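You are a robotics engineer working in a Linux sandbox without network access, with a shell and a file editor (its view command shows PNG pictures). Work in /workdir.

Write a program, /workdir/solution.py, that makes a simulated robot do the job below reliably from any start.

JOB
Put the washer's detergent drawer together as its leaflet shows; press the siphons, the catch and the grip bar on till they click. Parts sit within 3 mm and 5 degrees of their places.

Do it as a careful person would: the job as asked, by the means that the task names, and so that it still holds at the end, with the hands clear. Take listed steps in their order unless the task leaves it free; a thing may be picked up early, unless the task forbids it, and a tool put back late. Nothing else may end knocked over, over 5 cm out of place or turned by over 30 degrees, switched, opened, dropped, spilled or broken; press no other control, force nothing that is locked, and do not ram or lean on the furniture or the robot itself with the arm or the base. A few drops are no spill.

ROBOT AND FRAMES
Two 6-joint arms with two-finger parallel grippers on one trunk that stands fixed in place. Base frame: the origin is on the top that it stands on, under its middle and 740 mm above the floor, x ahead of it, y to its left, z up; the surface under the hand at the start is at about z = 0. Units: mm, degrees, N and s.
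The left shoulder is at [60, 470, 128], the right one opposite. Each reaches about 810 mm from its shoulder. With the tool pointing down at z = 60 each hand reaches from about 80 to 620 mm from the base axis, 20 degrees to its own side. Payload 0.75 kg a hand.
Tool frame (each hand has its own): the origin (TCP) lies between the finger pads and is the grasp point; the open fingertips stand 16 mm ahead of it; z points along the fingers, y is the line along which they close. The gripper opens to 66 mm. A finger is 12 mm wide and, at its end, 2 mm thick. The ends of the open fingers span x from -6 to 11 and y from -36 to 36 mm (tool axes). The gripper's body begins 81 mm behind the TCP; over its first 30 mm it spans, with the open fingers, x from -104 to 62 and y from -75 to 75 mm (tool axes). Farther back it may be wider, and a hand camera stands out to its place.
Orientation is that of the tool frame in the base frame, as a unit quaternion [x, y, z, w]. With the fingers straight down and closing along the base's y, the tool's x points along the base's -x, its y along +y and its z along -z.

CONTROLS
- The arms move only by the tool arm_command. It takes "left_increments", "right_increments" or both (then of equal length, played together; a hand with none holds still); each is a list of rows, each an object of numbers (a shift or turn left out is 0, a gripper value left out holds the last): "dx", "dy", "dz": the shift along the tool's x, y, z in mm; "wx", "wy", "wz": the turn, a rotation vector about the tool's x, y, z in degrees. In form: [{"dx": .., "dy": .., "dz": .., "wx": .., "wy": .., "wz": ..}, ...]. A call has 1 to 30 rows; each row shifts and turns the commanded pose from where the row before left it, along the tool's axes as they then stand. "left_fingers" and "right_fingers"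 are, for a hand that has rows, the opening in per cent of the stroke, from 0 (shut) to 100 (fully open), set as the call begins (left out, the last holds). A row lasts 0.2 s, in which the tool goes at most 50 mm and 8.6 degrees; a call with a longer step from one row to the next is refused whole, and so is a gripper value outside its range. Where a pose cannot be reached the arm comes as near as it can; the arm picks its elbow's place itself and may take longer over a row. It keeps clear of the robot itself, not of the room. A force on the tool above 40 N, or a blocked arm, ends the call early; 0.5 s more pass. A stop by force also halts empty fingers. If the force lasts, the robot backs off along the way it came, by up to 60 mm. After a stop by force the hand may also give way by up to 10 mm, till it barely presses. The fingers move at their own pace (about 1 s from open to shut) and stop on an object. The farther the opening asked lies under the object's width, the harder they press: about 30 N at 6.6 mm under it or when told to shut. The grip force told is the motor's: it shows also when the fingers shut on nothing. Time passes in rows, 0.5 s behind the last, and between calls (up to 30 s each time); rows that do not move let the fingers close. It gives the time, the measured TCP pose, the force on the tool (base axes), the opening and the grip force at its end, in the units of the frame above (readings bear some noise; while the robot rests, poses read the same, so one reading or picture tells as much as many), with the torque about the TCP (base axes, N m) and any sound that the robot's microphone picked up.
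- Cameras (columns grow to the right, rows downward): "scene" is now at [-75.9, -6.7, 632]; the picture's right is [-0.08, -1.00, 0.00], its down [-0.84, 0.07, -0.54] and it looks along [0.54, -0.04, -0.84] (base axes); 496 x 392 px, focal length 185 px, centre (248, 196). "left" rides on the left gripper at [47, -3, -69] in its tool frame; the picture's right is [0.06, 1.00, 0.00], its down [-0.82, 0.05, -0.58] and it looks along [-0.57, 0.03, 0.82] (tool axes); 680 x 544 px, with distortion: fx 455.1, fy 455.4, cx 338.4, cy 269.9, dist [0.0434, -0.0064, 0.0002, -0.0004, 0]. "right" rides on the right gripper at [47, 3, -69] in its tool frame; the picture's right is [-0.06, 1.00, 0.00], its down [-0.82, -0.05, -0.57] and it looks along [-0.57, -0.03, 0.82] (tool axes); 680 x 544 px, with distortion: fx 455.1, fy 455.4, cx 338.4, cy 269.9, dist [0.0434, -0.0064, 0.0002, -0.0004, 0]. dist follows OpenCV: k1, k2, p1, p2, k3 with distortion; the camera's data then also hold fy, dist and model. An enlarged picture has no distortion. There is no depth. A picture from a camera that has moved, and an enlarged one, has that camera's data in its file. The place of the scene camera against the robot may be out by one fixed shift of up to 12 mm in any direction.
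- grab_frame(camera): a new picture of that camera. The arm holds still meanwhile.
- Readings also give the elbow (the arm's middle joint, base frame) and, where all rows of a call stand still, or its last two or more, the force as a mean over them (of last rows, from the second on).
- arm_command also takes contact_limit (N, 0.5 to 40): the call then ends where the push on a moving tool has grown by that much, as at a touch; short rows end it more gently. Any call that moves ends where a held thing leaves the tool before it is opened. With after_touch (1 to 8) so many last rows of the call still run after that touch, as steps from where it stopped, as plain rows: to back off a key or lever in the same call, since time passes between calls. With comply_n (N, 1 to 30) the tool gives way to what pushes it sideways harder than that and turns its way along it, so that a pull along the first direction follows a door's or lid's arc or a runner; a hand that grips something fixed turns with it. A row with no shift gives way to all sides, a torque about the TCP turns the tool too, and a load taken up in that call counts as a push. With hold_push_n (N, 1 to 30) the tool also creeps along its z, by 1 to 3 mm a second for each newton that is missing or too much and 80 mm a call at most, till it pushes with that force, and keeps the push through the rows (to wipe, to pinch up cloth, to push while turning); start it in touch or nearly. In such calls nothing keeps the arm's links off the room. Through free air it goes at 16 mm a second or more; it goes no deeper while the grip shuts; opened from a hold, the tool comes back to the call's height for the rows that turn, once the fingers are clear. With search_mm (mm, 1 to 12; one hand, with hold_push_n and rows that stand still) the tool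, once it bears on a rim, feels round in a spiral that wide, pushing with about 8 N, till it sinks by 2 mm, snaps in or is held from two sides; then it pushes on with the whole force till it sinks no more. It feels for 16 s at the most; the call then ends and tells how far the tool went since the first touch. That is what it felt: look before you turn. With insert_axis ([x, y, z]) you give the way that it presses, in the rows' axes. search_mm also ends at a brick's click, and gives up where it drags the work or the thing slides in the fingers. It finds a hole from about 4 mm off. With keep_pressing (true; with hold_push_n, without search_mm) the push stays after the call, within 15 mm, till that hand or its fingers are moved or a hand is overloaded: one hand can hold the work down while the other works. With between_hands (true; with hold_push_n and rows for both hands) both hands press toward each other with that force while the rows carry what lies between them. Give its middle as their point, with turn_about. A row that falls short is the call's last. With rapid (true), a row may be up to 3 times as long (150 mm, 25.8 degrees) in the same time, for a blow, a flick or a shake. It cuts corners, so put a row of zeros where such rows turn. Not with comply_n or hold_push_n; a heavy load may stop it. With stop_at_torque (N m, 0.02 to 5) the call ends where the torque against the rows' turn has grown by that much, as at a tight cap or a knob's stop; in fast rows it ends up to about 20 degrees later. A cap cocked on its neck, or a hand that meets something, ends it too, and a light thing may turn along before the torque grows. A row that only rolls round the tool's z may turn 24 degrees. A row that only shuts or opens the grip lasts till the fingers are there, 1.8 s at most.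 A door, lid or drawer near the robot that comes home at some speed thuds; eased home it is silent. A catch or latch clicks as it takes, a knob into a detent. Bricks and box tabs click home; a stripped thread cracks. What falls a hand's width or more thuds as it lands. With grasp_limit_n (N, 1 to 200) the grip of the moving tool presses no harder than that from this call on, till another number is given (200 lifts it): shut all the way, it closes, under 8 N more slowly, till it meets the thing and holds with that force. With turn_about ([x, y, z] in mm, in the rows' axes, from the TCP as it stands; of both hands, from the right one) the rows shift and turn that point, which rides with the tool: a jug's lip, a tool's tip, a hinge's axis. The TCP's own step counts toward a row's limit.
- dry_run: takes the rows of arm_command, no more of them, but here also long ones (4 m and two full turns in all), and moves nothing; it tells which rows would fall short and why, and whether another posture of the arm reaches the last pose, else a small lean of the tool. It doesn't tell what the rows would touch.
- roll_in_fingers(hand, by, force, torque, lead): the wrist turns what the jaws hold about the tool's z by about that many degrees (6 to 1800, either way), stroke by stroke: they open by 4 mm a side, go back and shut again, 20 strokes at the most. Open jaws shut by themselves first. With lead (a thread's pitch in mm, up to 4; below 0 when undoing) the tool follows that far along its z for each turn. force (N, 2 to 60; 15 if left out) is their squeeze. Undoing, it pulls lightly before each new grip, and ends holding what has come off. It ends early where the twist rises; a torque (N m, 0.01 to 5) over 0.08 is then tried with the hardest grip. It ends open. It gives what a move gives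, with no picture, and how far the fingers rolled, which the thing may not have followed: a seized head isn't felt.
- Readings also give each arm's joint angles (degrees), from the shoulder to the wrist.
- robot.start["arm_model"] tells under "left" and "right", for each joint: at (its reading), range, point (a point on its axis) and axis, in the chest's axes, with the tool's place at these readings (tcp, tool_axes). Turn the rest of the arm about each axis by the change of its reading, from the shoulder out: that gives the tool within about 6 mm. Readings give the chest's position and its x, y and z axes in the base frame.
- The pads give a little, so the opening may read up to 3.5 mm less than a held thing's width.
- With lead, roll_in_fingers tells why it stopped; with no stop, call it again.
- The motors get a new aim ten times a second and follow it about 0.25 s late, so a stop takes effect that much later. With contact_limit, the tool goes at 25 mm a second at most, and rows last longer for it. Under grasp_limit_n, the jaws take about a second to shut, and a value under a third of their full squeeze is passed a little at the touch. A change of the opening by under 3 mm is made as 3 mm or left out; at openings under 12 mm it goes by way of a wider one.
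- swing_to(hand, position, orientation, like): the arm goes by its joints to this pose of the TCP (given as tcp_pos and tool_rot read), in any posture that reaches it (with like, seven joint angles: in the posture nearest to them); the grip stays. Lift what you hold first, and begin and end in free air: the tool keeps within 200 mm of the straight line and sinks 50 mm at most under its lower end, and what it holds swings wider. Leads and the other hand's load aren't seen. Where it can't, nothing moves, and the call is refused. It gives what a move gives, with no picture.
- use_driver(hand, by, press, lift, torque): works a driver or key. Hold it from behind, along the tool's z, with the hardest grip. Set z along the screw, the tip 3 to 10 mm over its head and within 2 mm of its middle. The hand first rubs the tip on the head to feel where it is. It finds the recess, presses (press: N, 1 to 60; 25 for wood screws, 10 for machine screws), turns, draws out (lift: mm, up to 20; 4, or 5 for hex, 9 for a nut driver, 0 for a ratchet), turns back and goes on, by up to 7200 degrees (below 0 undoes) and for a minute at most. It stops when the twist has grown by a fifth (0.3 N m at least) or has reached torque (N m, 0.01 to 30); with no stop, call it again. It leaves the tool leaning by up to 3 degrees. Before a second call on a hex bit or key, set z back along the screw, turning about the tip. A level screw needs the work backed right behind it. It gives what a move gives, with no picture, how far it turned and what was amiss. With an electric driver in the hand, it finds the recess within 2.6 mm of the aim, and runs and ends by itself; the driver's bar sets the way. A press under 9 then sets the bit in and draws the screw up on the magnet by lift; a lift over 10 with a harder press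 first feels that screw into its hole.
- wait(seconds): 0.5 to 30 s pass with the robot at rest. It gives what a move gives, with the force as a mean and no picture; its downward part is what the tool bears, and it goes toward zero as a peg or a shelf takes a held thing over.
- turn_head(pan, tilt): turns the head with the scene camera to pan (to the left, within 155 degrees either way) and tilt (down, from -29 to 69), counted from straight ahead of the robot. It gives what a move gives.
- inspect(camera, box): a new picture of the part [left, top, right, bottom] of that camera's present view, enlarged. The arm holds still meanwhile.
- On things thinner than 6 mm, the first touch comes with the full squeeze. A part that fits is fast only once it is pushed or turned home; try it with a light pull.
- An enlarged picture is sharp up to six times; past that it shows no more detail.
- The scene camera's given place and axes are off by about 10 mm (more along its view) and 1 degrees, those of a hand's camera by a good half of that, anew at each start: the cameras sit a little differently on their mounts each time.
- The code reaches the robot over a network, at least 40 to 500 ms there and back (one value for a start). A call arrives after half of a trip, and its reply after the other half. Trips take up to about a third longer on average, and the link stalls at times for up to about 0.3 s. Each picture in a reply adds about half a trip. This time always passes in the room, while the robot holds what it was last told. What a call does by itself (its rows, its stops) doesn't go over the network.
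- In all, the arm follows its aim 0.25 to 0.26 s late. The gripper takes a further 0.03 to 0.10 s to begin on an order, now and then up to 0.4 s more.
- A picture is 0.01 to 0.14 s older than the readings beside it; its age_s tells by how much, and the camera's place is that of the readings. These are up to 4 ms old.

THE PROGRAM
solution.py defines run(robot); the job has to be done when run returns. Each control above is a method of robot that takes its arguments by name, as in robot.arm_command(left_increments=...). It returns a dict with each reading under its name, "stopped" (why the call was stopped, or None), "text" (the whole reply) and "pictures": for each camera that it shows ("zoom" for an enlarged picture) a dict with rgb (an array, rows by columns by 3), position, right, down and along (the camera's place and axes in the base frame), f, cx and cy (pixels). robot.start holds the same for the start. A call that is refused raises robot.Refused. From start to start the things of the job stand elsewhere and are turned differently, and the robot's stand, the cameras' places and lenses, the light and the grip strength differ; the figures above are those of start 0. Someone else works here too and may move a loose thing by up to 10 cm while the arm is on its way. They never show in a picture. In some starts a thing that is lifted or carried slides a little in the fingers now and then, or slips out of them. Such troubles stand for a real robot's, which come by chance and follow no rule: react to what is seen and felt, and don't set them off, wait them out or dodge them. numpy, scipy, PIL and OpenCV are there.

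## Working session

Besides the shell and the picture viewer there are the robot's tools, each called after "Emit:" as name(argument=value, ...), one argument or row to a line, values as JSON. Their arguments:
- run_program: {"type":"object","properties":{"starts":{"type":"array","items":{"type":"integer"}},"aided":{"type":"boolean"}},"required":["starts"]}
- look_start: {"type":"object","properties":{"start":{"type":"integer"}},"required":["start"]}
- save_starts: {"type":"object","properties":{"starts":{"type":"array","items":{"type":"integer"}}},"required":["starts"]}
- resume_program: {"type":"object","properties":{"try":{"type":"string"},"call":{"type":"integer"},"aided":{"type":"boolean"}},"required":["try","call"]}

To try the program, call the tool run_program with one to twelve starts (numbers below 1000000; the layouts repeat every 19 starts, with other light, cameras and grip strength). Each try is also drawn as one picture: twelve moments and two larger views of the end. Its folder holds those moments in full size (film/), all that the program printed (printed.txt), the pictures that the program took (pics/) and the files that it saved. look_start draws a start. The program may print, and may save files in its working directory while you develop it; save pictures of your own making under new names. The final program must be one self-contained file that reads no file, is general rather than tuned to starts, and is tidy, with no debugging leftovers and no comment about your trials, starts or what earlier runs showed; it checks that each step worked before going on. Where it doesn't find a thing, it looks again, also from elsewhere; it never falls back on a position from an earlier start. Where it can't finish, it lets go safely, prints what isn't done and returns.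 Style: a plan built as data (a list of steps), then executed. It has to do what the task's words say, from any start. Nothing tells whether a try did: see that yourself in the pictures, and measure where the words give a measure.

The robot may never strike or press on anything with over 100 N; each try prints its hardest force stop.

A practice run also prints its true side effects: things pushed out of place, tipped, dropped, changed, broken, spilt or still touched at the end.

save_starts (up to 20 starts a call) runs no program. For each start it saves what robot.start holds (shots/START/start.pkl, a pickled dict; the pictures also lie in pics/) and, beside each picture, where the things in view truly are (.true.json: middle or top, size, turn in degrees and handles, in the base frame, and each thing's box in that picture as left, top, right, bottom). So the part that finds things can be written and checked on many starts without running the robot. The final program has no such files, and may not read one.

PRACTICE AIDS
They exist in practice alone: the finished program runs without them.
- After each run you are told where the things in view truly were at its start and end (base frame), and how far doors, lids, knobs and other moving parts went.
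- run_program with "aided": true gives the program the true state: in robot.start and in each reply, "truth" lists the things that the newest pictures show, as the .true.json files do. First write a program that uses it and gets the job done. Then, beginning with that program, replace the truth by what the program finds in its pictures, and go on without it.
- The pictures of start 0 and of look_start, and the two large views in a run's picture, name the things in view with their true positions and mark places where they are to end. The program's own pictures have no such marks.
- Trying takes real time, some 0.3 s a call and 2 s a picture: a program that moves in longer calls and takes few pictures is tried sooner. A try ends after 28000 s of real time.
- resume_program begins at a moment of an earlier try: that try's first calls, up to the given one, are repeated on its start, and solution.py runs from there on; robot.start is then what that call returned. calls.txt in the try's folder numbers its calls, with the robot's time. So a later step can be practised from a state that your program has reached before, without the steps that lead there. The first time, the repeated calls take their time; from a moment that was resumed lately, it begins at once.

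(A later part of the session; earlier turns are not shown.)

```bash
cd /workdir; cat dev/c_vision.py
```

```text
# ---------------------------------------------------------------- pictures and model fitting

# Hue (degrees), its half range and the least saturation of each colour, after white balance.
HUES = {"blue": (212, 25, 0.30), "green": (107, 32, 0.31), "orange": (19, 12, 0.50),
        "brown": (15, 11, 0.17), "yellow": (51, 9, 0.56)}
# The brightness from which on a pale colour counts, and how bluish it may look.
GREYS = {"white": (70, 90, 0.02), "grey": (25, 45, 0.1)}
DIRECTIONS = 8
WORK_AREA = ((-330, 300), (-580, 580))


def ramp(value, low, high):
    return np.clip((value - low) / (high - low), 0, 1)


def in_front(corners, near=20.0):
    """Points that span the piece of a convex body, in a camera's frame, that lies before the camera."""
    ahead, behind = corners[corners[:, 2] >= near], corners[corners[:, 2] < near][:, None]
    if not len(behind):
        return ahead
    cuts = ahead + (behind - ahead) * (ahead[:, 2:] - near) / (ahead - behind)[..., 2:]
    return np.r_[ahead, cuts.reshape(-1, 3)]


@dataclass(eq=False)
class Thing:
    """Something on the table; its pose is in the world frame, and None while it is not found."""
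    name: str
    shape: Shape
    colour: str = None
    pose: np.ndarray = None

    @property
    def middle(self):
        return apply(self.pose, self.shape.middle)


class View:
    """One undistorted picture, with the pose of its camera in the world frame."""

    def __init__(self, picture, pose, screens, balance):
        self.rgb = np.ascontiguousarray(picture["rgb"])
        self.f = float(picture["f"])
        self.centre = np.array([picture["cx"], picture["cy"]]) - 0.5
        self.size = np.array(self.rgb.shape[1::-1])
        self.pose = self.told = pose
        self.screens = screens
        self.balance = np.float32(balance)
        self.score = 1.0
        self.cache = {}

    @cached_property
    def smooth(self):
        return cv2.GaussianBlur(self.rgb.astype(np.float32), (0, 0), 1.0) * self.balance

    @property
    def middle(self):
        return self.pose[:3, 3]

    def forget(self):
        """Frees the memory of all that was worked out from the picture."""
        self.cache = {}
        for name in ("smooth", "contrast", "off_table"):
            self.__dict__.pop(name, None)

    def project(self, points):
        local = apply(inv(self.pose), points)
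        depth = np.maximum(local[..., 2], 1.0)
        return self.centre + self.f * local[..., :2] / depth[..., None], depth

    def inside(self, pixels, border=4):
        return ((pixels > border) & (pixels < self.size - 1 - border)).all(-1)

    def ground(self, pixel, height):
        """Where the ray through a pixel meets a level plane."""
        ray = self.pose[:3, :3] @ np.r_[(np.asarray(pixel) - self.centre) / self.f, 1]
        return self.middle + ray * (height - self.middle[2]) / min(ray[2], -1e-3)

    def tint(self, colour):
        """How much each pixel looks like that colour, from 0 to 1."""
        if colour not in self.cache:
            hue, saturation, value = cv2.split(cv2.cvtColor(self.smooth, cv2.COLOR_RGB2HSV))
            if colour in HUES:
                middle, spread_, least = HUES[colour]
                away = np.abs((hue - middle + 180) % 360 - 180)
                like = ramp(away, spread_ + 3, spread_ - 3) * ramp(saturation, least - 0.06, least + 0.06)
                like *= ramp(value, 6, 14)
            else:
                dark, light, bluish = GREYS[colour]
                woody = (0.12 * ramp(value, 170, 120) + 0.2 * ramp(value, 100, 35)) * ramp(hue, 100, 70)
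                glow = woody + bluish * ramp(np.abs(hue - 208), 40, 20)
                like = ramp(saturation - glow, 0.18, 0.11) * ramp(value, dark, light)
            self.cache[colour] = like.astype(np.float32)
        return self.cache[colour]

    @cached_property
    def contrast(self):
        """How sharply the brightness changes at each pixel, from 0 to 1."""
        level = np.log(self.smooth.mean(2) + 20)
        across, down = (cv2.Sobel(level, cv2.CV_32F, *order, scale=1 / 8) for order in ((1, 0), (0, 1)))
        return ramp(np.hypot(across, down), 0.025, 0.07)

    @cached_property
    def off_table(self):
        """The pixels that show something beyond the work area."""
        mask = np.ones(self.size[::-1], np.uint8)
        grid = np.stack(np.meshgrid(*(np.linspace(*span, 40) for span in WORK_AREA), [0, 60]), -1).reshape(-1, 3)
        pixels, depth = self.project(grid)
        hull = cv2.convexHull(pixels[depth > 40].astype(np.int32))
        return cv2.fillConvexPoly(mask, hull, 0)

    def ridges(self, shrink):
        """Edge strength for each direction, in a picture shrunk by a whole factor."""
        if shrink not in self.cache:
            small = cv2.resize(self.smooth, None, fx=1 / shrink, fy=1 / shrink, interpolation=cv2.INTER_AREA)
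            across, down = (cv2.Sobel(small, cv2.CV_32F, *order, scale=1 / 8) for order in ((1, 0), (0, 1)))
            xx, yy, xy = (across * across).mean(2), (down * down).mean(2), (across * down).mean(2)
            power = xx + yy
            strength = power / (power + 16) * np.sqrt(power / cv2.dilate(power + 1e-3, np.ones((3, 3))))
            twice = np.arctan2(2 * xy, xx - yy)
            maps = []
            for angle in np.arange(DIRECTIONS) * 2 * np.pi / DIRECTIONS:
                layer = (strength * np.maximum(np.cos(twice - angle), 0) ** 2).astype(np.float32)
                maps.append(cv2.GaussianBlur(layer, (0, 0), 0.7) - 0.5 * cv2.blur(layer, (11, 11)))
            self.cache[shrink] = np.array(maps)
        return self.cache[shrink]

    def hidden(self, points, things):
        """Which world points lie behind the robot or one of these things."""
        hidden = np.zeros(len(points), bool)
        local = apply(inv(self.pose), points)
        for screen in self.screens:
            hidden |= screen.hides(local)
        for thing in things:
            back = inv(thing.pose)
            eye, open_ = apply(back, self.middle), np.flatnonzero(~hidden)
            own = apply(back, points[open_])
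            near = thing.shape.bounds.hides(own, eye, 1.0)
            hidden[open_[near]] = thing.shape.hides(own[near], eye, 0.6)
        return hidden

    def samples(self, thing, others, step=6.0, most=900):
        """Rows of point, tangent and outward normal, in the thing's frame, along its visible edges."""
        eye = apply(inv(thing.pose), self.middle)
        points, rounding, tangents, outward = thing.shape.edges(eye)
        pixels, depth = self.project(apply(thing.pose, points))
        keep = np.flatnonzero(self.inside(pixels) & (depth > 20))
        if len(keep):
            stride = max(step * np.median(depth[keep]) / self.f / thing.shape.spacing, len(keep) / most, 1)
            keep = keep[np.arange(0, len(keep) - 0.5, stride).astype(int)]
            keep = keep[~thing.shape.hides(points[keep], eye)]
            keep = keep[~self.hidden(apply(thing.pose, points[keep]), [o for o in others if o is not thing])]
        return np.stack([points + rounding, tangents, outward], 1)[keep]

    def normals(self, pose, samples):
        """Pixels of edge samples, the normals there (outward on an outline) and how well they show."""
        points = apply(pose, samples[:, 0])
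        pixels, depth = self.project(points)
        along, out = (self.project(points + 0.1 * samples[:, i] @ pose[:3, :3].T)[0] - pixels for i in (1, 2))
        normals = unit(along)[:, ::-1] * [1, -1]
        normals[(normals * out).sum(1) < 0] *= -1
        return pixels, normals, ramp(np.linalg.norm(along, axis=1) * depth / (0.1 * self.f), 0.2, 0.4)

    def match(self, thing, samples, reach):
        """For each sample: its normal, how far off the likeliest edge lies along it, and its strength."""
        pixels, normals, shown = self.normals(thing.pose, samples)
        steps = np.arange(-int(reach) - 3, int(reach) + 4)
        line = (pixels[:, None] + steps[:, None] * normals[:, None]).astype(np.float32)
        sideways = (2.5 * normals[:, None, ::-1] * [1, -1]).astype(np.float32)
        profile = sum(cv2.remap(self.smooth, line + side * sideways, None, cv2.INTER_LINEAR,
                                borderMode=cv2.BORDER_REPLICATE) for side in (-1, 0, 1)) / 3
        slope = np.sqrt(((profile[:, 3:-1] - profile[:, 1:-3]) ** 2).mean(2)) / 2
        before, middle, after = slope[:, :-2], slope[:, 1:-1], slope[:, 2:]
        strength = middle ** 2 / (middle ** 2 + 2.5 ** 2) * ((middle >= before) & (middle > after))
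        rim = np.abs(samples[:, 2]).sum(1) > 0
        if thing.colour:
            tint = cv2.remap(self.tint(thing.colour), line, None, cv2.INTER_LINEAR)
            inner, outer = np.maximum(tint[:, :-6], tint[:, 1:-5]), tint[:, 6:]
            own = np.where(rim[:, None], inner, np.minimum(inner, outer))
            strength = strength * (0.1 + 0.9 * own)
        offsets = steps[3:-3]
        best = (strength * np.exp(-0.5 * (offsets / (0.6 * reach)) ** 2)).argmax(1)
        index = np.arange(len(best)), best
        curve = np.minimum(before[index] - 2 * middle[index] + after[index], -1e-6)
        offset = offsets[best] + np.clip(0.5 * (before[index] - after[index]) / curve, -0.5, 0.5)
        return normals, offset, strength[index] * shown, np.where(rim, 1.0, 0.5) * shown

    def gradient(self, points, normals):
        """How many pixels along its normal each point moves for a millimetre along the world's axes."""
        local = apply(inv(self.pose), points)
        rows = np.c_[normals, -(normals * local[:, :2]).sum(1) / local[:, 2]] * self.f / local[:, 2:]
        return rows @ self.pose[:3, :3].T, float(np.median(self.f / local[:, 2]))

    def silhouette(self, shape, pose, scale=1.0, corner=(0, 0), size=None):
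        """The mask of a shape in the picture, or in a scaled cut from it."""
        size = self.size if size is None else size
        mask = np.zeros((int(size[1]), int(size[0])), np.uint8)
        for hull in map(in_front, np.split(apply(inv(self.pose) @ pose, shape.corners), shape.splits)):
            if len(hull):
                pixels = (self.centre + self.f * hull[:, :2] / hull[:, 2:] - corner + 0.5) * scale - 0.5
                cv2.fillConvexPoly(mask, cv2.convexHull((pixels * 8).round().astype(np.int32)), 1, shift=3)
        return mask

    def robot_mask(self):
        if "robot" not in self.cache:
            grid = np.stack(np.meshgrid(*(np.arange(2, side, 4) for side in self.size)), -1)
            rays = np.c_[(grid.reshape(-1, 2) - self.centre) / self.f, np.ones(grid.size // 2)]
            mask = np.any([screen.hides(rays * 900) for screen in self.screens], 0).reshape(grid.shape[:2])
            mask = cv2.dilate(mask.astype(np.uint8), np.ones((3, 3)))
            self.cache["robot"] = cv2.resize(mask, tuple(self.size.tolist()), interpolation=cv2.INTER_NEAREST)
        return self.cache["robot"]


def doubt(shift, turn):
    """The covariance of a pose that is known to so many mm and degrees."""
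    return np.diag(np.r_[np.broadcast_to(shift, 3), np.broadcast_to(turn, 3)].astype(float) ** 2)


@dataclass
class Fit:
    """The share of each (view, thing)'s edges that the picture bears out, and what doubt is left."""
    support: dict
    counts: dict
    covariance: dict

    def score(self, *members):
        pairs = [pair for pair in self.support if all(member in pair for member in members)]
        return sum(self.support[p] * self.counts[p] for p in pairs) / (sum(self.counts[p] for p in pairs) + 8)


def expectations(priors, slots, riders):
    """The normal equations that draw each item toward its expected pose."""
    matrix, vector = np.zeros((6 * len(slots),) * 2), np.zeros(6 * len(slots))
    for item, (expected, covariance) in priors.items():
        rows = np.eye(len(vector))[slots[item]]
        if item in riders:
            expected = riders[item].pose @ expected
            rows[:, slots[riders[item]]] = -carried(riders[item].middle, item.middle)
        weighted = rows.T @ np.linalg.inv(covariance)
        matrix += weighted @ rows
        vector += weighted @ twist_between(item.pose, expected, item.middle)
    return matrix, vector


def fit(pairs, priors, others, reaches=(8, 6, 4, 3, 2.5), riders=()):
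    """Moves the views and things in `priors` (each with its expected pose and covariance) till the
    edges of the (view, thing) pairs lie on those in the pictures. `others` may hide them.
    `riders` maps a thing to the view or thing in whose frame its expected pose is given."""
    slots = {item: slice(6 * i, 6 * i + 6) for i, item in enumerate(priors)}
    samples, result = {}, Fit({}, {}, {})
    for round_, reach in enumerate(reaches):
        blocks = []
        for view, thing in pairs:
            if round_ % 3 == 0:
                samples[view, thing] = view.samples(thing, others, 6 if round_ else 8)
            found = samples[view, thing]
            if len(found) < 4:
                continue
            normals, offset, strength, worth = view.match(thing, found, reach)
            points = apply(thing.pose, found[:, 0])
            gradient, scale = view.gradient(points, normals)
            rows = np.zeros((len(found), 6 * len(priors)))
            for item, sign in ((thing, 1), (view, -1)):
                if item in slots:
                    rows[:, slots[item]] = sign * np.c_[gradient, np.radians(np.cross(points - item.middle, gradient))]
            noise = float(np.hypot(0.5, 0.12 * scale))
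            blocks.append((rows, offset, strength * worth * min(1, 60 / len(found) + 0.1) / noise ** 2, noise))
            hits = np.minimum(1.3 * strength, 1) * np.exp(-0.5 * (offset / (1.6 * noise + 0.4)) ** 2)
            result.support[view, thing] = float(hits @ worth / (worth.sum() + 1e-6))
            result.counts[view, thing] = len(found)
        step, expected = np.zeros(6 * len(priors)), expectations(priors, slots, riders)
        for tighten in (2.5, 3.5, 4.5):
            matrix, vector = expected
            for rows, offset, weight, noise in blocks:
                width = max(reach / tighten, 1.3 * noise)
                weight = weight * min(1, (2 * noise / width) ** 2) / (1 + ((offset - rows @ step) / width) ** 2) ** 1.5
                matrix = matrix + rows.T @ (rows * weight[:, None])
                vector = vector + rows.T @ (weight * offset)
            step = np.linalg.solve(matrix, vector)
        for item, slot in slots.items():
            item.pose = nudged(item.pose, step[slot], item.middle)
    covariance = np.linalg.inv(matrix)
    result.covariance = {item: covariance[slot, slot] for item, slot in slots.items()}
    return result


def sweep(view, things, others, motions, reach, keep=3):
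    """Tries rigid motions of the things, each with all shifts across the picture up to `reach` pixels.
    Returns the best few as (motion, shift in pixels)."""
    shrink = 2 if reach < 50 else 3 if reach < 110 else 4
    half = int(reach / shrink) + 1
    maps = np.pad(view.ridges(shrink), ((0, 0), (half, half), (half, half)))
    windows = np.lib.stride_tricks.sliding_window_view(maps, (2 * half + 1,) * 2, (1, 2))
    found = [view.samples(thing, others, 8, 500) for thing in things]
    world = np.concatenate([np.stack([apply(t.pose, s[:, 0]), s[:, 1] @ t.pose[:3, :3].T, 0 * s[:, 2]], 1)
                            for t, s in zip(things, found)])
    world = world[::1 + len(world) // 350]
    if len(world) < 8:
        return []
    offsets = np.arange(-half, half + 1)
    nearness = 1 - 0.12 * (offsets[:, None] ** 2 + offsets ** 2) / half ** 2
    peaks = []
    for motion in motions:
        pixels, normals, shown = view.normals(motion, world)
        use = view.inside(pixels) & (shown > 0.5)
        cells = ((pixels[use] + 0.5) / shrink).astype(int)
        bins = (np.arctan2(normals[use, 1], normals[use, 0]) / np.pi * DIRECTIONS).round().astype(int) % DIRECTIONS
        share = 1 / np.sqrt(np.bincount(bins, minlength=DIRECTIONS)[bins] + 5.0)
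        score = np.tensordot((share / (share.sum() + 1)).astype(np.float32),
                             windows[bins, cells[:, 1], cells[:, 0]], 1) * nearness
        for _ in range(2):
            row, column = np.unravel_index(score.argmax(), score.shape)
            peaks.append((score[row, column], motion, shrink * np.array([column - half, row - half], float)))
            score[max(row - 2, 0):row + 3, max(column - 2, 0):column + 3] = -1
    peaks.sort(key=lambda peak: -peak[0])
    chosen, seen = [], []
    for _, motion, shift in peaks:
        pixels = view.project(apply(motion, world[::8, 0]))[0] + shift
        if all(np.abs(pixels - other).mean() > 1.2 * shrink for other in seen):
            seen.append(pixels)
            chosen.append((motion, shift))
        if len(chosen) == keep:
            break
    return chosen


def pan(view, point, shift):
    """The turn about the camera that moves a point's image by so many pixels."""
    pixel = view.project(point)[0]
    start, end = (unit(view.pose[:3, :3] @ np.r_[(p - view.centre) / view.f, 1]) for p in (pixel, pixel + shift))
    return nudged(np.eye(4), np.r_[0, 0, 0, np.degrees(np.cross(start, end))], view.middle)


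def place_camera(view, landmarks, others, covariance, slides=(np.eye(4),)):
    """Finds a camera's pose from the landmarks in its picture, given the doubt about it and the motions
    that they may have made. Returns the fit."""
    expected = view.pose
    shift, turn = (float(np.sqrt(np.linalg.eigvalsh(part)[-1])) for part in (covariance[:3, :3], covariance[3:, 3:]))
    aim = view.ground(view.size / 2, 30)
    axis = unit(aim - view.middle)
    steps = int(turn / 0.6)
    motions = [nudged(slide, np.r_[0, 0, 0, axis * roll], aim)
               for roll in np.linspace(-2 * turn, 2 * turn, 2 * steps + 1) * (steps > 0) for slide in slides]
    reach = min(170, 2 * view.f * (np.radians(turn) + shift / norm(aim - view.middle)) + 6)
    starts = [inv(pan(view, aim, pixels) @ motion) @ expected
              for motion, pixels in sweep(view, landmarks, others, motions, reach, 2 + int(turn) + len(slides) // 4)]
    results = []
    for view.pose in starts or [expected]:
        result = fit([(view, thing) for thing in landmarks], {view: (expected, covariance)}, others,
                     (14, 10, 8, 6, 4, 3, 2.5) if turn > 1.5 else (8, 6, 4, 3))
        results.append((result, view.pose))
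    result, view.pose = max(results, key=lambda entry: entry[0].score(view))
    return result
```

```bash
cd /workdir; cat dev/f_parts.py dev/g_bench.py
```

```text
# ---------------------------------------------------------------- the parts and how to find them

# A grasp with this penalty or more is too weak to fit a part by; it only serves to set the part down anew.
REGRASP_ONLY = 5.0
# How far a fitted part may be off its seat, and the thickness of the walls, whose two edges look alike.
PLAY, WALL = doubt((0.7, 0.5, 0.2), (0.4, 0.4, 0.6)), 3.0


@dataclass(eq=False)
class Part(Thing):
    """A part to be fitted. `ups` are the directions in it that can point up while it rests, `stands` those
    with which it may be set down, `turns` the turns about its z that leave it alike, and `grasps` the
    ways to hold it: the tool's pose in it, the width held and a penalty."""
    ups: list = field(default_factory=list)
    stands: list = field(default_factory=list)
    turns: tuple = (0, 180)
    grasps: list = field(default_factory=list)
    tried: list = field(default_factory=list)
    sightings: list = field(default_factory=list)
    score: float = 0.0
    last_seen: tuple = (0, 0, 0)
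    on_body: np.ndarray = None
    clicked: bool = False

    def lose(self):
        self.pose, self.score, self.sightings = None, 0.0, []


def pinches(point, closing, width, leans, aheads=(6,), penalty=0.0, unleaned=-UP):
    """Grasps round a point that lies `ahead` of the TCP, the fingers leaning about the closing axis."""
    grasps = []
    for lean, flip, ahead in itertools.product(leans, SIGNS, aheads):
        along = rot(closing * lean) @ unleaned
        axes = np.stack([np.cross(closing * flip, along), closing * flip, along], 1)
        grasps.append((frame(point - axes @ [TIP[0], 0, ahead], axes), width, penalty + 0.25 * (ahead - aheads[0])))
    return grasps


def leaning(angle):
    return rot_y(angle) @ UP


def make_parts():
    gentle, steep = range(-40, 41, 10), range(-60, 61, 10)
    parts = [Part("long divider", long_divider_shape(), "grey", ups=[UP, X, -X], turns=(0,),
                  grasps=pinches([0, 0, 38], X, 3, gentle))]
    for name, colour in (("liquid flap", "yellow"), ("short divider", "grey")):
        parts.append(Part(name, plate_shape(), colour, ups=[UP, Y],
                          grasps=pinches([0, 0, 52], Y, 3, steep) + pinches([0, 0, 56], X, 24, steep, (10,), 4)))
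    for use, colour, length in (("softener", "blue", 80), ("bleach", "green", 60)):
        parts.append(Part(use + " cup", cup_shape(length), colour, ups=[UP, X, -UP], stands=[UP, X],
                          grasps=pinches([0, length / 2 - 1.5, 51], Y, 3, steep)))
        parts.append(Part(use + " siphon", siphon_shape(), colour, ups=[leaning(80), leaning(110), UP, -UP],
                          stands=[leaning(80)], turns=tuple(range(0, 360, 15)),
                          grasps=pinches([0, 0, 46], Y, 16, range(0, 101, 10), (10, 13))
                          + pinches([0, 0, 22], Y, 17, range(70, 181, 22), (9,), 1)))
    parts.append(Part("release catch", catch_shape(), "orange", ups=[X, Y, UP, -UP], stands=[X, Y, UP],
                      grasps=pinches([0, 0, 18.6], Y, 32, range(0, 101, 10), (8, 11, 14, 17))
                      + pinches([0, 0, 18.6], X, 18, range(0, 101, 10), (8, 11), 0.5)
                      + pinches([0, 0, 16], Y, 32, range(120, 181, 15), (10, 13), 1)
                      + pinches([0, 0, 6], Y, 23, range(90, 181, 15), (11, 14), 1)
                      + pinches([0, 0, 12], UP, 24, range(0, 151, 30), (11, 14, 17), 1.5, X)))
    grasps, face_up = pinches([0, 0, 60], Y, 14, gentle, (10, 12)), unit(Y - 0.19 * UP)
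    for side in SIGNS:
        grasps += pinches([47.25 * side, -13.7, 33], X, 9.5, (45, 60, 75, 90), (11, 13), REGRASP_ONLY)
        for way in SIGNS:
            grasps += pinches([30 * side, -1.2 * way, 72.5], X, 6, way * np.array([40, 50, 62, 75]), (13,), REGRASP_ONLY + 1)
    parts.append(Part("front panel", panel_shape(), "white", ups=[UP, -Y, face_up, Y], stands=[UP, -Y, face_up],
                      turns=(0,), grasps=grasps))
    parts.append(Part("grip bar", bar_shape(), "brown", ups=[UP], stands=[UP], grasps=[
        grasp for x in (0, -14, 14, -28, 28) for grasp in pinches([x, 0, 9.5], Y, 16, gentle, (10, 12, 14), abs(x) / 4.5)]))
    return {part.name: part for part in parts}


def ground_height(points):
    x, y = points[..., 0], points[..., 1]
    on_board = (x > BOARD_X[0]) & (x < BOARD_X[1]) & (y > BOARD_Y[0]) & (y < BOARD_Y[1])
    on_mat = (np.abs(x) < 85) & (y > -150) & (y < 175)
    return np.where(on_mat, MAT_TOP, np.where(on_board, BOARD_TOP, 0.0))


def resting(shape, up, yaw, spot):
    """The pose of a shape that rests with that direction up and its middle over a spot, tilted if one
    end of it lies on the board's edge."""
    tip = unit(np.cross(up, UP)) if abs(up[2]) < 0.99 else X
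    axes = rot_z(yaw) @ rot(tip * angle_between(up, UP))
    point = np.r_[spot[:2], 0] - axes @ shape.middle
    point[2] = ground_height(np.asarray(spot)) - (shape.corners @ axes[2]).min()
    points = apply(frame(point, axes), shape.skin(6))
    depths = ground_height(points) - points[:, 2]
    if depths.max() < 3:
        return frame(point, axes)
    inward = -np.sign(spot[1]) * Y if BOARD_X[0] < spot[0] < BOARD_X[1] else -np.sign(spot[0]) * X
    pivot = min(points[points[:, 2] < points[:, 2].min() + 1], key=lambda foot: foot @ inward)
    slope = min(0.3, (depths / np.maximum((points - pivot) @ inward, 1)).max())
    return nudged(frame(point, axes), np.r_[0, 0, 0, np.degrees(slope) * np.cross(inward, UP)], pivot)


def colour_masks(view, part, known):
    """Where the picture shows the part's colour, and where it can't tell whether the part is there."""
    blind = view.robot_mask() | view.off_table
    for thing in known:
        if thing is not part and thing.colour in ("any", *(GREYS if part.colour in GREYS else [part.colour])):
            blind |= cv2.dilate(view.silhouette(thing.shape, thing.pose), np.ones((7, 7)))
    mask = (view.tint(part.colour) > 0.5).astype(np.uint8) & (1 - blind)
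    return cv2.morphologyEx(mask, cv2.MORPH_OPEN, np.ones((3, 3))), blind


def overlap(view, part, mask, blind):
    """How well the part's silhouette agrees with the patch of its colour, from 0 to 1."""
    own = view.silhouette(part.shape, part.pose)
    whole = own.sum() + 1.0
    around = cv2.dilate(own, np.ones((2 + int(np.sqrt(whole) / 2),) * 2))
    return (own & mask).sum() / max(((own | around & mask) & (1 - blind)).sum(), 0.6 * whole)


def explained(view, part, known):
    """The share of the edges seen inside the part's silhouette that it or a rack accounts for."""
    inner = cv2.erode(view.silhouette(part.shape, part.pose) & (1 - view.robot_mask()), np.ones((7, 7)))
    drawn = np.zeros_like(inner)
    for thing in [part] + [thing for thing in known if thing.name == "board" and part.name in RACKS]:
        pixels = view.project(apply(thing.pose, view.samples(thing, known, 2, 4000)[:, 0]))[0].round().astype(int)
        drawn[np.clip(pixels[:, 1], 0, view.size[1] - 1), np.clip(pixels[:, 0], 0, view.size[0] - 1)] = 1
    seen, slack = view.contrast * inner, 0.02 * inner.sum() + 1
    return ((seen * cv2.dilate(drawn, np.ones((5, 5)))).sum() + slack) / (seen.sum() + slack)


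def guesses(view, part, mask, blind):
    """Resting poses whose silhouettes match a patch of the part's colour, the best first."""
    found, stride = [], 6 if part.shape.radius > 70 else 10
    _, _, stats, centres = cv2.connectedComponentsWithStats(mask)
    for (left, top, width, height, area), centre in zip(stats[1:], centres[1:]):
        spot = view.ground(centre, 25)
        size = view.f * part.shape.radius / norm(spot - view.middle)
        if area < 0.12 * size ** 2 or not all(low < value < high for value, (low, high) in zip(spot, WORK_AREA)):
            continue
        scale, half = 30 / size, 42
        corner = np.array([left, top]) - 1.7 * size
        cut = (int((width + 3.4 * size) * scale), int((height + 3.4 * size) * scale))
        shrink = np.c_[np.eye(2) * scale, (0.5 - corner) * scale - 0.5]
        seen, clear = (cv2.warpAffine(layer.astype(np.float32), shrink, cut) for layer in (mask, 1 - blind))
        for rank, up in enumerate(part.ups):
            for yaw in range(0, 180 if abs(up[2]) > 0.99 and len(part.turns) > 1 else 360, stride):
                level = apply(resting(part.shape, up, yaw, spot), part.shape.middle)[2]
                pose = resting(part.shape, up, yaw, view.ground(centre, level))
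                own = view.silhouette(part.shape, pose, scale, centre - half / scale, (2 * half, 2 * half))
                band = cv2.dilate(own, np.ones((11, 11))) - own
                both, shown, beside = (cv2.matchTemplate(layer, template.astype(np.float32), cv2.TM_CCORR)
                                       for layer, template in ((seen, own), (clear, own), (seen, band)))
                score = both / (np.maximum(shown, 0.7 * own.sum()) + beside + 1)
                cell = np.unravel_index(score.argmax(), score.shape)
                pixel = corner + (np.array(cell[::-1]) + half) / scale
                found.append((score[cell], rank, resting(part.shape, up, yaw, view.ground(pixel, level))))
    return sorted(found, key=lambda guess: 0.02 * guess[1] - guess[0])


def alike(part, first, second, shift, turn):
    """Whether two poses of a part differ by no more than that, its symmetry allowed for."""
    near = norm(apply(first, part.shape.middle) - apply(second, part.shape.middle)) <= shift
    return near and norm(rotvec(inv(first) @ nearest_twin(part, second, first))) <= turn


def nearest_twin(part, pose, like):
    """Of the poses in which the part looks the same as in this one, the one nearest to another."""
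    if len(part.turns) > 2:
        spin = np.cross(like[:3, 2], pose[:3, 2])
        return frame(pose[:3, 3], rot(unit(spin) * angle_between(like[:3, 2], pose[:3, 2])) @ like[:3, :3])
    twins = [pose @ frame(axes=rot_z(turn)) for turn in part.turns]
    return max(twins, key=lambda twin: np.trace(twin[:3, :3].T @ like[:3, :3]))


def refine(views, part, known, covariance, reach=5.0):
    """Fits a part to pictures from up to `reach` mm off. The last picture's camera is the one trusted."""
    priors = {part: (part.pose, covariance), **{view: (view.pose, ARM_SCATTER) for view in views[:-1]}}
    reach = np.clip(reach * views[-1].f / norm(part.middle - views[-1].middle), 6, 20)
    result = fit([(view, part) for view in views], priors, known, (reach, 0.7 * reach, 0.5 * reach, 5, 4, 3, 2.5))
    for view in views[:-1]:
        view.pose = priors[view][0]
    return result


def best_fit(views, part, known, starts, prior, hops=()):
    """Fits a part to pictures from each of these poses, and then from the best find shifted by each hop.
    Leaves it in the best pose and returns its score."""
    best = 0.0, starts[0]
    for start, hop in [(start, None) for start in starts] + [(None, hop) for hop in hops]:
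        part.pose = start if hop is None else shifted(best[1], hop)
        result = fit([(view, part) for view in views], {part: prior}, known, (10, 8, 6, 4, 3, 2.5))
        best = max(best, (result.score(part), part.pose), key=lambda entry: entry[0])
    score, part.pose = best
    return score


def fit_seated(views, part, known, seat):
    """Fits a part that is taken to sit in this seat, within its play, and returns its score."""
    return best_fit(views, part, known, [shifted(seat, x * seat[:3, 0]) for x in (0, -1.2, 1.2)], (seat, PLAY))


def judge(views, part, known, masks):
    """Fits a loose part to pictures, from where it is taken to be, and tells how well they bear it out.
    In the drawer, which hides much of it, only its edges count."""
    result = refine(views, part, known, doubt((8, 8, 3), (5, 5, 12)))
    edges = min(result.score(view) for view in views)
    body = next(thing for thing in known if thing.name == "drawer body")
    if body.shape.bounds.distance(apply(inv(body.pose), [part.middle]))[0] < 30:
        return edges + 0.06
    looks = max(0.4 * overlap(view, part, *masks[view]) + 0.2 * explained(view, part, known) for view in views)
    return looks + 0.4 * edges


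def search(views, part, known, expected=False):
    """Looks for a loose part in the last of these pictures, and where it is expected, and checks each
    find against all of them. Returns the best score and pose."""
    masks = {view: colour_masks(view, part, known) for view in views}
    before, best, tried = part.pose, (0.0, None), []
    for likeness, rank, pose in [(1, 0, before)] * expected + guesses(views[-1], part, *masks[views[-1]]):
        if len(tried) == 10 or likeness < max(0.45, 0.8 * best[0]):
            break
        if expected and best[0] > 0.5 and not alike(part, pose, before, 40, 180):
            continue
        if not any(alike(part, pose, other, 6, 22) for other in tried):
            tried.append(pose)
            part.pose = pose
            score = judge(views, part, known, masks) - 0.005 * rank
            best = max(best, (score, part.pose), key=lambda entry: entry[0])
    part.pose = before
    return best


# ---------------------------------------------------------------- the bench: what is where, and free ways

# Survey views of the left hand (the right one's are mirrored): target, distance, azimuth, elevation.
BODY_VIEWS = (((-20, 20, 40), 380, -45, 55), ((-20, 20, 40), 330, 0, 60), ((-20, 20, 40), 330, -90, 50),
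              ((-20, 60, 40), 300, 30, 70))
AREA_VIEWS = (((50, 330, 10), 400, 55, 60), ((50, 330, 10), 440, 0, 65), ((50, 330, 10), 420, -60, 62),
              ((-170, 100, 10), 400, -70, 70))
SPARE_VIEWS = (((-150, 320, 10), 380, -30, 70), ((150, 400, 10), 380, 10, 60), ((-200, 0, 10), 380, -100, 70),
               ((0, 480, 10), 380, 30, 70), ((110, 100, 10), 330, -20, 60), ((0, 0, 30), 300, -60, 72))
CRUISE = 55.0
# Changes of the joints that take a hand up, or up and in toward its shoulder.
ESCAPES = np.array([(0, shoulder_, elbow, 0, wrist, 0) for shoulder_, elbow, wrist in (
    (-8, 0, 0), (-16, 0, 0), (-28, 0, 0), (-12, 10, 2), (-24, 16, 8))], float)


def gaze(target, distance, azimuth, elevation):
    """The pose of a hand's camera that looks at a target with the hand above it."""
    along, right = rot_z(azimuth) @ rot_y(elevation) @ X, rot_z(azimuth) @ Y
    return frame(target - distance * along, np.stack([right, np.cross(along, right), along], 1))


def clearance(points, radii, things, room=40.0):
    """How far these spheres stay from the things, if that is less than `room`."""
    low, high = (points - radii[:, None]).min(0), (points + radii[:, None]).max(0)
    for thing in things:
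        corners = apply(thing.pose, thing.shape.bounds.corners)
        if (corners.min(0) - high).max() < room and (low - corners.max(0)).max() < room:
            local = apply(inv(thing.pose), points)
            near = np.maximum(thing.shape.low - local, local - thing.shape.high).max(1) - radii < room
            if near.any():
                room = min(room, (thing.shape.distance(local[near]) - radii[near]).min())
< truncated lines 261-361 >
...space(0, 1, 2 + int(length / wanted)), key=lambda share: abs(share - 0.5)):
                joints = start + share * (end - start)
                least = np.minimum(*(room - 1 + wanted / 45 * norm(joints - place) for place, room in ends))
                if (margin(joints) < np.minimum(least, wanted)).any():
                    return False
            return True

        start = arm.joints
        ends = [(place, margin(place)) for place in (start, goal)]
        if ends[1][1][0] < 2:
            return None
        outs, ins = ([[]] + [[place + escape] for escape in ESCAPES] for place in (start, goal))
        ways = sorted((out + in_ for out in outs for in_ in ins),
                      key=lambda way: np.linalg.norm(np.diff([start, *way, goal], axis=0), axis=1).sum() + 4 * len(way))
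        detours = [arm.home] + [(start + goal) / 2 + ESCAPES[1] + self.chance.normal(0, 18, 6) for _ in range(30)]
        ways += [outs[self.chance.integers(1, len(outs))] + [detour] + ins[1] for detour in detours]
        for wanted, way in itertools.product((28, 12), ways):
            way = [np.clip(joints, JOINT_LOW, JOINT_HIGH) for joints in way]
            if all(clear(tuple(a), tuple(b), wanted) for a, b in zip([start] + way, way + [goal])):
                return way + [goal]
        return None

    def move(self, arm, goal):
        way = self.route(arm, goal)
        if way is None and goal is not arm.home and not arm.mate.load:
            self.park(arm.mate)
            way = self.route(arm, goal)
        if way is None:
            raise NoWay(f"no free way for the {arm.hand} arm")
        for joints in way:
            arm.travel(joints)

    def park(self, arm):
        if norm(arm.joints - arm.home) > 10:
            self.move(arm, arm.home)

    # ---- looking

    def view(self, arm, joints, picture=None):
        """The view of that arm's camera; without a picture it only tells what would be in sight."""
        camera = arm.tool(joints) @ arm.mount
        screens = [Screen(apply(inv(arm.mount), piece), 3) for piece in hand_pieces(arm.gap)[:4]]
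        pieces = arm.hulls(joints)[-2:] + arm.mate.hulls(arm.mate.joints)
        screens += [Screen(apply(inv(camera), piece), 2.5) for piece in pieces]
        return View(picture or arm.lens, camera, screens, arm.balance)

    def photograph(self, arm, points=None):
        """A picture of all that the camera sees, or enlarged on these points, and the joints it was taken at."""
        size = np.array(arm.lens["rgb"].shape[1::-1])
        low, high = np.zeros(2), size
        if points is not None:
            pixels = View(arm.lens, arm.tool() @ arm.mount, [], arm.balance).project(points)[0]
            half = size / 2 * np.clip((np.ptp(pixels, axis=0) / size).max() + 0.08, 0.3, 1)
            middle = np.clip((pixels.min(0) + pixels.max(0)) / 2, half, size - half)
            low, high = middle - half, middle + half
        picture = self.robot.inspect(camera=arm.hand, box=[int(side) for side in (*low, *high)])["pictures"]["zoom"]
        return picture, arm.joints_at(camera_pose(picture) @ inv(arm.told_mount))

    def fix(self, arm, picture, joints):
        """Places a picture by the board and the drawer body in it, and lets the arm learn from that."""
        view, landmarks = self.view(arm, joints, picture), [self.board, self.body]
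        expected, covariance = view.pose, 2 * arm.camera_doubt(joints)
        best, tries = (0.0, expected), [0] if len(arm.fixes) > 2 else [0, -14, 14, -28, 28]
        for distance in tries:
            view.pose = shifted(expected, expected[:3, 2] * distance)
            score = place_camera(view, landmarks, self.things, covariance).score(view)
            best = max(best, (score, view.pose), key=lambda entry: entry[0])
            if score > 0.82:
                break
        score, view.pose = best
        if score > (0.55 if len(arm.fixes) > 2 else 0.72):
            result = fit([(view, thing) for thing in landmarks], {view: (view.pose, doubt(20, 5))}, self.things, (4, 3))
            arm.learn(joints, view.pose, result.covariance[view])
        view.pose = best[1] if score > 0.55 else expected
        note("fix", view, landmarks, score=score, off=twist_between(expected, best[1]))
        return view

    def look(self, arm):
        return self.fix(arm, *self.photograph(arm))

    def take_post(self, arm, target, distance, azimuth, elevation):
        """Takes the camera to one of the survey's views; tells whether it could."""
        side = -SIDES[arm.hand]
        for flatter, closer in itertools.product((0, 8, 16), (0, 30, -30, 60)):
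            camera = gaze(np.multiply(target, [1, side, 1]), distance - closer, side * azimuth, elevation - flatter)
            joints = arm.solve(camera @ inv(arm.mount))
            if joints is not None and self.room(arm, joints) >= 30:
                self.move(arm, joints)
                return True
        return False

    def viewpoints(self, arm, target, distances, elevations, mate_ends=()):
        """The joint angles from which the arm's camera can look at a spot, keeping clear of the other arm
        at these angles of its joints."""
        found = []
        for distance, azimuth, elevation in itertools.product(distances, range(0, 360, 20), elevations):
            joints = arm.solve(gaze(target, distance, azimuth, elevation) @ inv(arm.mount))
            if joints is not None and self.room(arm, joints) > 25:
                if all(self.apart(arm, joints, place) > 15 for place in mate_ends):
                    found.append(joints)
        return found

    def insights(self, arm, posts, part):
        """What the camera would tell about the part's pose from each of these places."""
        views = [self.view(arm, joints) for joints in posts]
        for view in views:
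            view.screens = view.screens if arm.mate.load else view.screens[:4]
        return [insight(view, part, self.things) for view in views]

    def take_best(self, arm, posts, costs):
        """Goes to the cheapest of these places to which there is a free way."""
        costs = [cost * (1 + norm(joints - arm.joints) / 600) for joints, cost in zip(posts, costs)]
        for index in np.argsort(costs)[:8]:
            with suppress(NoWay):
                return self.move(arm, posts[index])
        raise NoWay(f"the {arm.hand} camera can't get a good view")

    # ---- finding things

    def set_stand(self, shift):
        """Takes it that the robot's base frame has its origin there."""
        stand = frame(shift * np.array([1, 1, 0]))
        for arm in self.arms:
            arm.stand = stand
        for fixture in self.fixtures:
            fixture.pose = stand

    def place_widely(self, view, landmarks, places, covariance):
        """Places a picture by the landmarks, from several guesses at the camera's shift. Returns the score."""
        best = 0.0, view.pose
        for place in places:
            view.pose = shifted(view.told, np.r_[place, 0])
            score = place_camera(view, landmarks, landmarks + self.fitted, covariance).score(view)
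            best = max(best, (score, view.pose), key=lambda entry: entry[0])
            if score > 0.8:
                break
        score, view.pose = best
        return score

    def get_bearings(self):
        """Takes the arms aside and finds the board: roughly with the scene camera, then with a hand's."""
        for arm in self.arms:
            arm.resume()
            arm.travel(np.where(np.arange(6) == 0, arm.joints, arm.home))
            arm.travel(arm.home)
        picture = self.robot.grab_frame(camera="scene")["pictures"]["scene"]
        view, landmarks = View(picture, camera_pose(picture), [], np.ones(3)), [self.board, self.body]
        self.place_widely(view, landmarks, itertools.product((-300, -370, -440), (-80, 0, 80)), doubt(35, 1.5))
        pixel, by_size = view.project(self.body.middle)[0], view.middle - view.told[:3, 3]
        view.pose = view.told
        self.set_stand((by_size + self.body.middle - view.ground(pixel, self.body.middle[2])) / 2)
        for arm, post in itertools.product(self.arms, BODY_VIEWS):
            if self.take_post(arm, *post):
                picture, joints = self.photograph(arm)
                view = self.view(arm, joints, picture)
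                score = self.place_widely(view, landmarks, itertools.product((0, 55, -55), repeat=2), doubt(25, 4))
                note("bearings", view, [self.board, self.body], score=score, stand=arm.stand[:2, 3], shift=view.middle - view.told[:3, 3])
                if score > 0.58:
                    return self.set_stand(arm.stand[:3, 3] + view.middle - view.told[:3, 3])
        raise Setback("the drawer body is nowhere to be seen")

    def find_body(self):
        """Finds the drawer body afresh with the camera of a free hand."""
        places = sorted(itertools.product((0, 45, -45, 90, -90), repeat=2), key=norm)[:21]
        for arm, post in itertools.product(self.arms, BODY_VIEWS):
            if not arm.load and self.take_post(arm, *post):
                picture, joints = self.photograph(arm)
                view = self.view(arm, joints, picture)
                self.body.score = self.place_widely(view, [self.body], places, doubt(22, 4))
                note("body", view, [self.body], score=self.body.score, shift=view.middle - view.told[:3, 3])
                if self.body.score > 0.55:
                    seen = view.told @ inv(view.pose) @ self.body.pose
                    self.body.pose = frame([*seen[:2, 3], MAT_TOP], rot_z(rotvec(seen)[2]))
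                    return self.place_fitted()
        raise Setback("the drawer body is nowhere to be seen")

    def calibrate(self, arm):
        """Measures the camera's mount, its colour cast and the arm's errors on views of the drawer body."""
        shots = [self.photograph(arm) for post in BODY_VIEWS if self.take_post(arm, *post)]
        arm.mount, score = find_mount([picture for picture, _ in shots], arm.told_mount, arm.gap)
        note("mount", score=score, off=twist_between(np.eye(4), inv(arm.told_mount) @ arm.mount))
        if score < 0.6:
            arm.mount = arm.told_mount
            raise Setback(f"the {arm.hand} camera doesn't make out its fingers")
        for picture, joints in shots:
            self.whiten(arm, self.view(arm, joints, picture))
            self.whiten(arm, self.fix(arm, picture, joints))
        if len(arm.fixes) < 3:
            raise Setback(f"the {arm.hand} camera doesn't find the drawer body")

    def whiten(self, arm, view):
        """Sets the camera's white balance by the drawer body."""
        shown = view.silhouette(self.body.shape, self.body.pose) & (1 - view.robot_mask())
        pixels = view.smooth[shown > 0] / view.balance
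        pixels = pixels[pixels[:, 2] > np.median(pixels[:, 2])]
        arm.balance = 175 / np.percentile(pixels, 40, axis=0)

    def scan(self, view, parts):
        """Looks for loose parts in a picture, and keeps for each the best find so far."""
        for part in parts:
            score, pose = search([view], part, self.things)
            rivals = [other for other in self.parts.values() if other is not part and other.pose is not None
                      and pose is not None and intersect(part, pose, other)]
            if score > max(part.score, 0.58, *(other.score for other in rivals)):
                part.pose, part.score, part.sightings = pose, score, [view]
                for other in rivals:
                    other.lose()
        note("scan", view, [p for p in parts if p.pose is not None])
        view.forget()

    def survey(self):
        self.get_bearings()
        for name, (x, y) in RACKS.items():
            self.parts[name].pose, self.parts[name].score = frame([x, y, BOARD_TOP], rot_z(90 if y else 0)), 0.7
        loose = [part for part in self.parts.values() if part.name not in RACKS]
        for arm in self.arms:
            self.calibrate(arm)
            for post in AREA_VIEWS:
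                if self.take_post(arm, *post):
                    self.scan(self.look(arm), loose)
            self.park(arm)

    def hunt(self, part):
        """Goes through the survey's views and further ones, those next to where the part was last made
        out first, till it is found."""
        posts = [(arm, post) for arm in self.arms for post in AREA_VIEWS + SPARE_VIEWS]
        posts.sort(key=lambda entry: norm(np.multiply(entry[1][0], [1, -SIDES[entry[0].hand], 1]) - part.last_seen))
        for arm, post in posts:
            if part.score < 0.66 and self.take_post(arm, *post):
                self.scan(self.look(arm), [part])
        if part.pose is None:
            raise Setback(f"the {part.name} is nowhere to be seen")

    def look_closely(self, part, views, spoilt):
        """A picture of a part that adds most to these views, and is taken from elsewhere than the spoilt ones."""
        arm, distance = self.nearest_arm(part.middle), max(190, 2.4 * part.shape.radius)
        posts = self.viewpoints(arm, part.middle, (distance, distance + 70), (42, 56, 70))
        known, costs = sum(insight(view, part, self.things) for view in views), []
        for joints, more in zip(posts, self.insights(arm, posts, part)):
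            sight = (arm.tool(joints) @ arm.mount)[:3, 3] - part.middle
            likeness = sum(ramp(angle_between(sight, eye - part.middle), 60, 15) for eye in spoilt)
            costs.append(vagueness(part, known + more) * (1 + 8 * likeness))
        self.take_best(arm, posts, costs)
        return self.look(arm)

    def locate(self, part):
        """Looks at a loose part from close by till two views agree on its pose."""
        views, spoilt, doubts = [], [], 0
        if part.pose is not None:
            part.last_seen = part.middle
        for _ in range(9):
            if part.pose is None:
                self.hunt(part)
            view = self.look_closely(part, views, spoilt)
            score, pose = search(views + [view], part, self.things, True)
            if score < 0.62 and views:
                alone = search([view], part, self.things, True)
                if alone[0] > 0.62:
                    views, (score, pose) = [], alone
            note("locate", view, [Part("", part.shape, part.colour, pose)] * (pose is not None), score=score, moved=pose is not None and twist_between(part.pose, pose, part.middle), at=part.middle)
            if score > 0.58:
                views, doubts = views + [view], 0
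                part.pose, part.score, part.sightings = pose, score, views
                if len(views) > 1 and score > 0.66 or len(views) > 2:
                    return
            else:
                spoilt, doubts = spoilt + [view.middle], doubts + 1
                if doubts > 2 or score < 0.3:
                    views, doubts = [], 0
                    part.lose()
        raise Setback(f"the {part.name} can't be made out")
```

```bash
cd /workdir; sed -n 1,140p dev/g_bench.py
```

```text
# ---------------------------------------------------------------- the bench: what is where, and free ways

# Survey views of the left hand (the right one's are mirrored): target, distance, azimuth, elevation.
BODY_VIEWS = (((-20, 20, 40), 380, -45, 55), ((-20, 20, 40), 330, 0, 60), ((-20, 20, 40), 330, -90, 50),
              ((-20, 60, 40), 300, 30, 70))
AREA_VIEWS = (((50, 330, 10), 400, 55, 60), ((50, 330, 10), 440, 0, 65), ((50, 330, 10), 420, -60, 62),
              ((-170, 100, 10), 400, -70, 70))
SPARE_VIEWS = (((-150, 320, 10), 380, -30, 70), ((150, 400, 10), 380, 10, 60), ((-200, 0, 10), 380, -100, 70),
               ((0, 480, 10), 380, 30, 70), ((110, 100, 10), 330, -20, 60), ((0, 0, 30), 300, -60, 72))
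CRUISE = 55.0
# Changes of the joints that take a hand up, or up and in toward its shoulder.
ESCAPES = np.array([(0, shoulder_, elbow, 0, wrist, 0) for shoulder_, elbow, wrist in (
    (-8, 0, 0), (-16, 0, 0), (-28, 0, 0), (-12, 10, 2), (-24, 16, 8))], float)


def gaze(target, distance, azimuth, elevation):
    """The pose of a hand's camera that looks at a target with the hand above it."""
    along, right = rot_z(azimuth) @ rot_y(elevation) @ X, rot_z(azimuth) @ Y
    return frame(target - distance * along, np.stack([right, np.cross(along, right), along], 1))


def clearance(points, radii, things, room=40.0):
    """How far these spheres stay from the things, if that is less than `room`."""
    low, high = (points - radii[:, None]).min(0), (points + radii[:, None]).max(0)
    for thing in things:
        corners = apply(thing.pose, thing.shape.bounds.corners)
        if (corners.min(0) - high).max() < room and (low - corners.max(0)).max() < room:
            local = apply(inv(thing.pose), points)
            near = np.maximum(thing.shape.low - local, local - thing.shape.high).max(1) - radii < room
            if near.any():
                room = min(room, (thing.shape.distance(local[near]) - radii[near]).min())
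    return room


def intersect(part, pose, other):
    """Whether a part in this pose would take up much the same space as another."""
    return np.mean(other.shape.bounds.distance(apply(inv(other.pose) @ pose, part.shape.skin(10))) < 0) > 0.25


def insight(view, thing, others):
    """What a picture tells about a thing's pose, as the inverse of a covariance."""
    found = view.samples(thing, others, 12, 300)
    if len(found) < 4:
        return np.zeros((6, 6))
    _, normals, shown = view.normals(thing.pose, found)
    points = apply(thing.pose, found[:, 0])
    gradient = view.gradient(points, normals)[0] * shown[:, None]
    rows = np.c_[gradient, np.radians(np.cross(points - thing.middle, gradient))]
    return rows.T @ rows


def vagueness(part, information):
    """How unsure a part's pose stays with this information, in square millimetres."""
    weights = np.r_[1, 1, 1, [np.radians(part.shape.radius) ** 2] * 3]
    return np.diag(np.linalg.inv(information + np.eye(6))) @ weights


class NoWay(Setback):
    """An arm can't get where it should, and hasn't moved."""


class Bench:
    """The two arms and the things round them. The world frame is the board's."""

    def __init__(self, robot):
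        self.robot = robot
        self.arms = left, right = [Arm(robot, hand) for hand in SIDES]
        left.mate, right.mate = right, left
        self.parts = make_parts()
        self.board = Thing("board", board_shape(), pose=np.eye(4))
        self.body = Part("drawer body", body_shape(), "white", frame([0, 0, MAT_TOP]), score=1.0)
        self.leaflet = Thing("leaflet", Shape([box((-3, 40), (-235, 260), (0, 315))]), "any",
                             frame([162, 0, 0], rot_y(30)))
        self.table = Thing("table", Shape([box(3000, 3000, (-100, 0))]), pose=np.eye(4))
        self.fixtures = [Thing("camera pole", Shape(rods=[rod(45, (0, 700))]), "any")] + [
            Thing("arm mount", Shape(rods=[rod(120, (0, 16), x, y), rod(62, (16, 180), x, y)]), "any")
            for x, y, _ in map(shoulder, SIDES)]
        self.chance = np.random.default_rng(0)
        self.origin = self.errand = None

    @property
    def things(self):
        things = self.board, self.body, self.leaflet, *self.fixtures, *self.parts.values()
        return [thing for thing in things if thing.pose is not None]

    @property
    def fitted(self):
        return [part for part in self.parts.values() if part.on_body is not None]

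    def find(self, name):
        return self.parts.get(name, self.body)

    def place_fitted(self):
        """Takes the fitted parts along with the drawer body."""
        for part in self.fitted:
            part.pose = self.body.pose @ part.on_body

    def nearest_arm(self, point):
        return min(self.arms, key=lambda arm: norm(apply(arm.stand, shoulder(arm.hand)) - point))

    # ---- free ways

    def spheres(self, arm, joints):
        points, radii = arm.cloud(joints, arm.gap)
        if arm.load:
            skin = apply(arm.tool(joints) @ arm.grip, arm.load.shape.skin(10))
            return np.r_[skin, points], np.r_[[2] * len(skin), radii]
        return points, radii

    def room(self, arm, joints):
        """How far the arm and its load would stay from all things."""
        others = [thing for thing in self.things if thing is not arm.load] + [self.table]
        return clearance(*self.spheres(arm, joints), others)

    def apart(self, arm, joints, mate_joints=None):
        """How far the arm and its load would stay from the other arm."""
        clouds = self.spheres(arm, joints), self.spheres(arm.mate, arm.mate.joints if mate_joints is None else mate_joints)
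        (own, own_radii), (other, other_radii) = ([np.r_[part[:-20:8], part[-20:]] for part in cloud] for cloud in clouds)
        return (cdist(own, other) - own_radii[:, None] - other_radii).min() - 20

    def route(self, arm, goal):
        """Waypoints to these joint angles that keep clear of things and of the other arm, and high enough
        to pass over a part that has been moved unseen; None if there are none."""
        def margin(joints):
            height = self.spheres(arm, joints)[0][:, 2].min()
            return np.array([min(self.room(arm, joints), self.apart(arm, joints)), height - CRUISE])

        @cache
        def clear(start, end, wanted):
            start, end = np.array(start), np.array(end)
            length = norm(arm.tool(start)[:3, 3] - arm.tool(end)[:3, 3]) + 2.5 * norm(end - start)
            for share in sorted(np.linspace(0, 1, 2 + int(length / wanted)), key=lambda share: abs(share - 0.5)):
                joints = start + share * (end - start)
                least = np.minimum(*(room - 1 + wanted / 45 * norm(joints - place) for place, room in ends))
                if (margin(joints) < np.minimum(least, wanted)).any():
                    return False
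            return True
```

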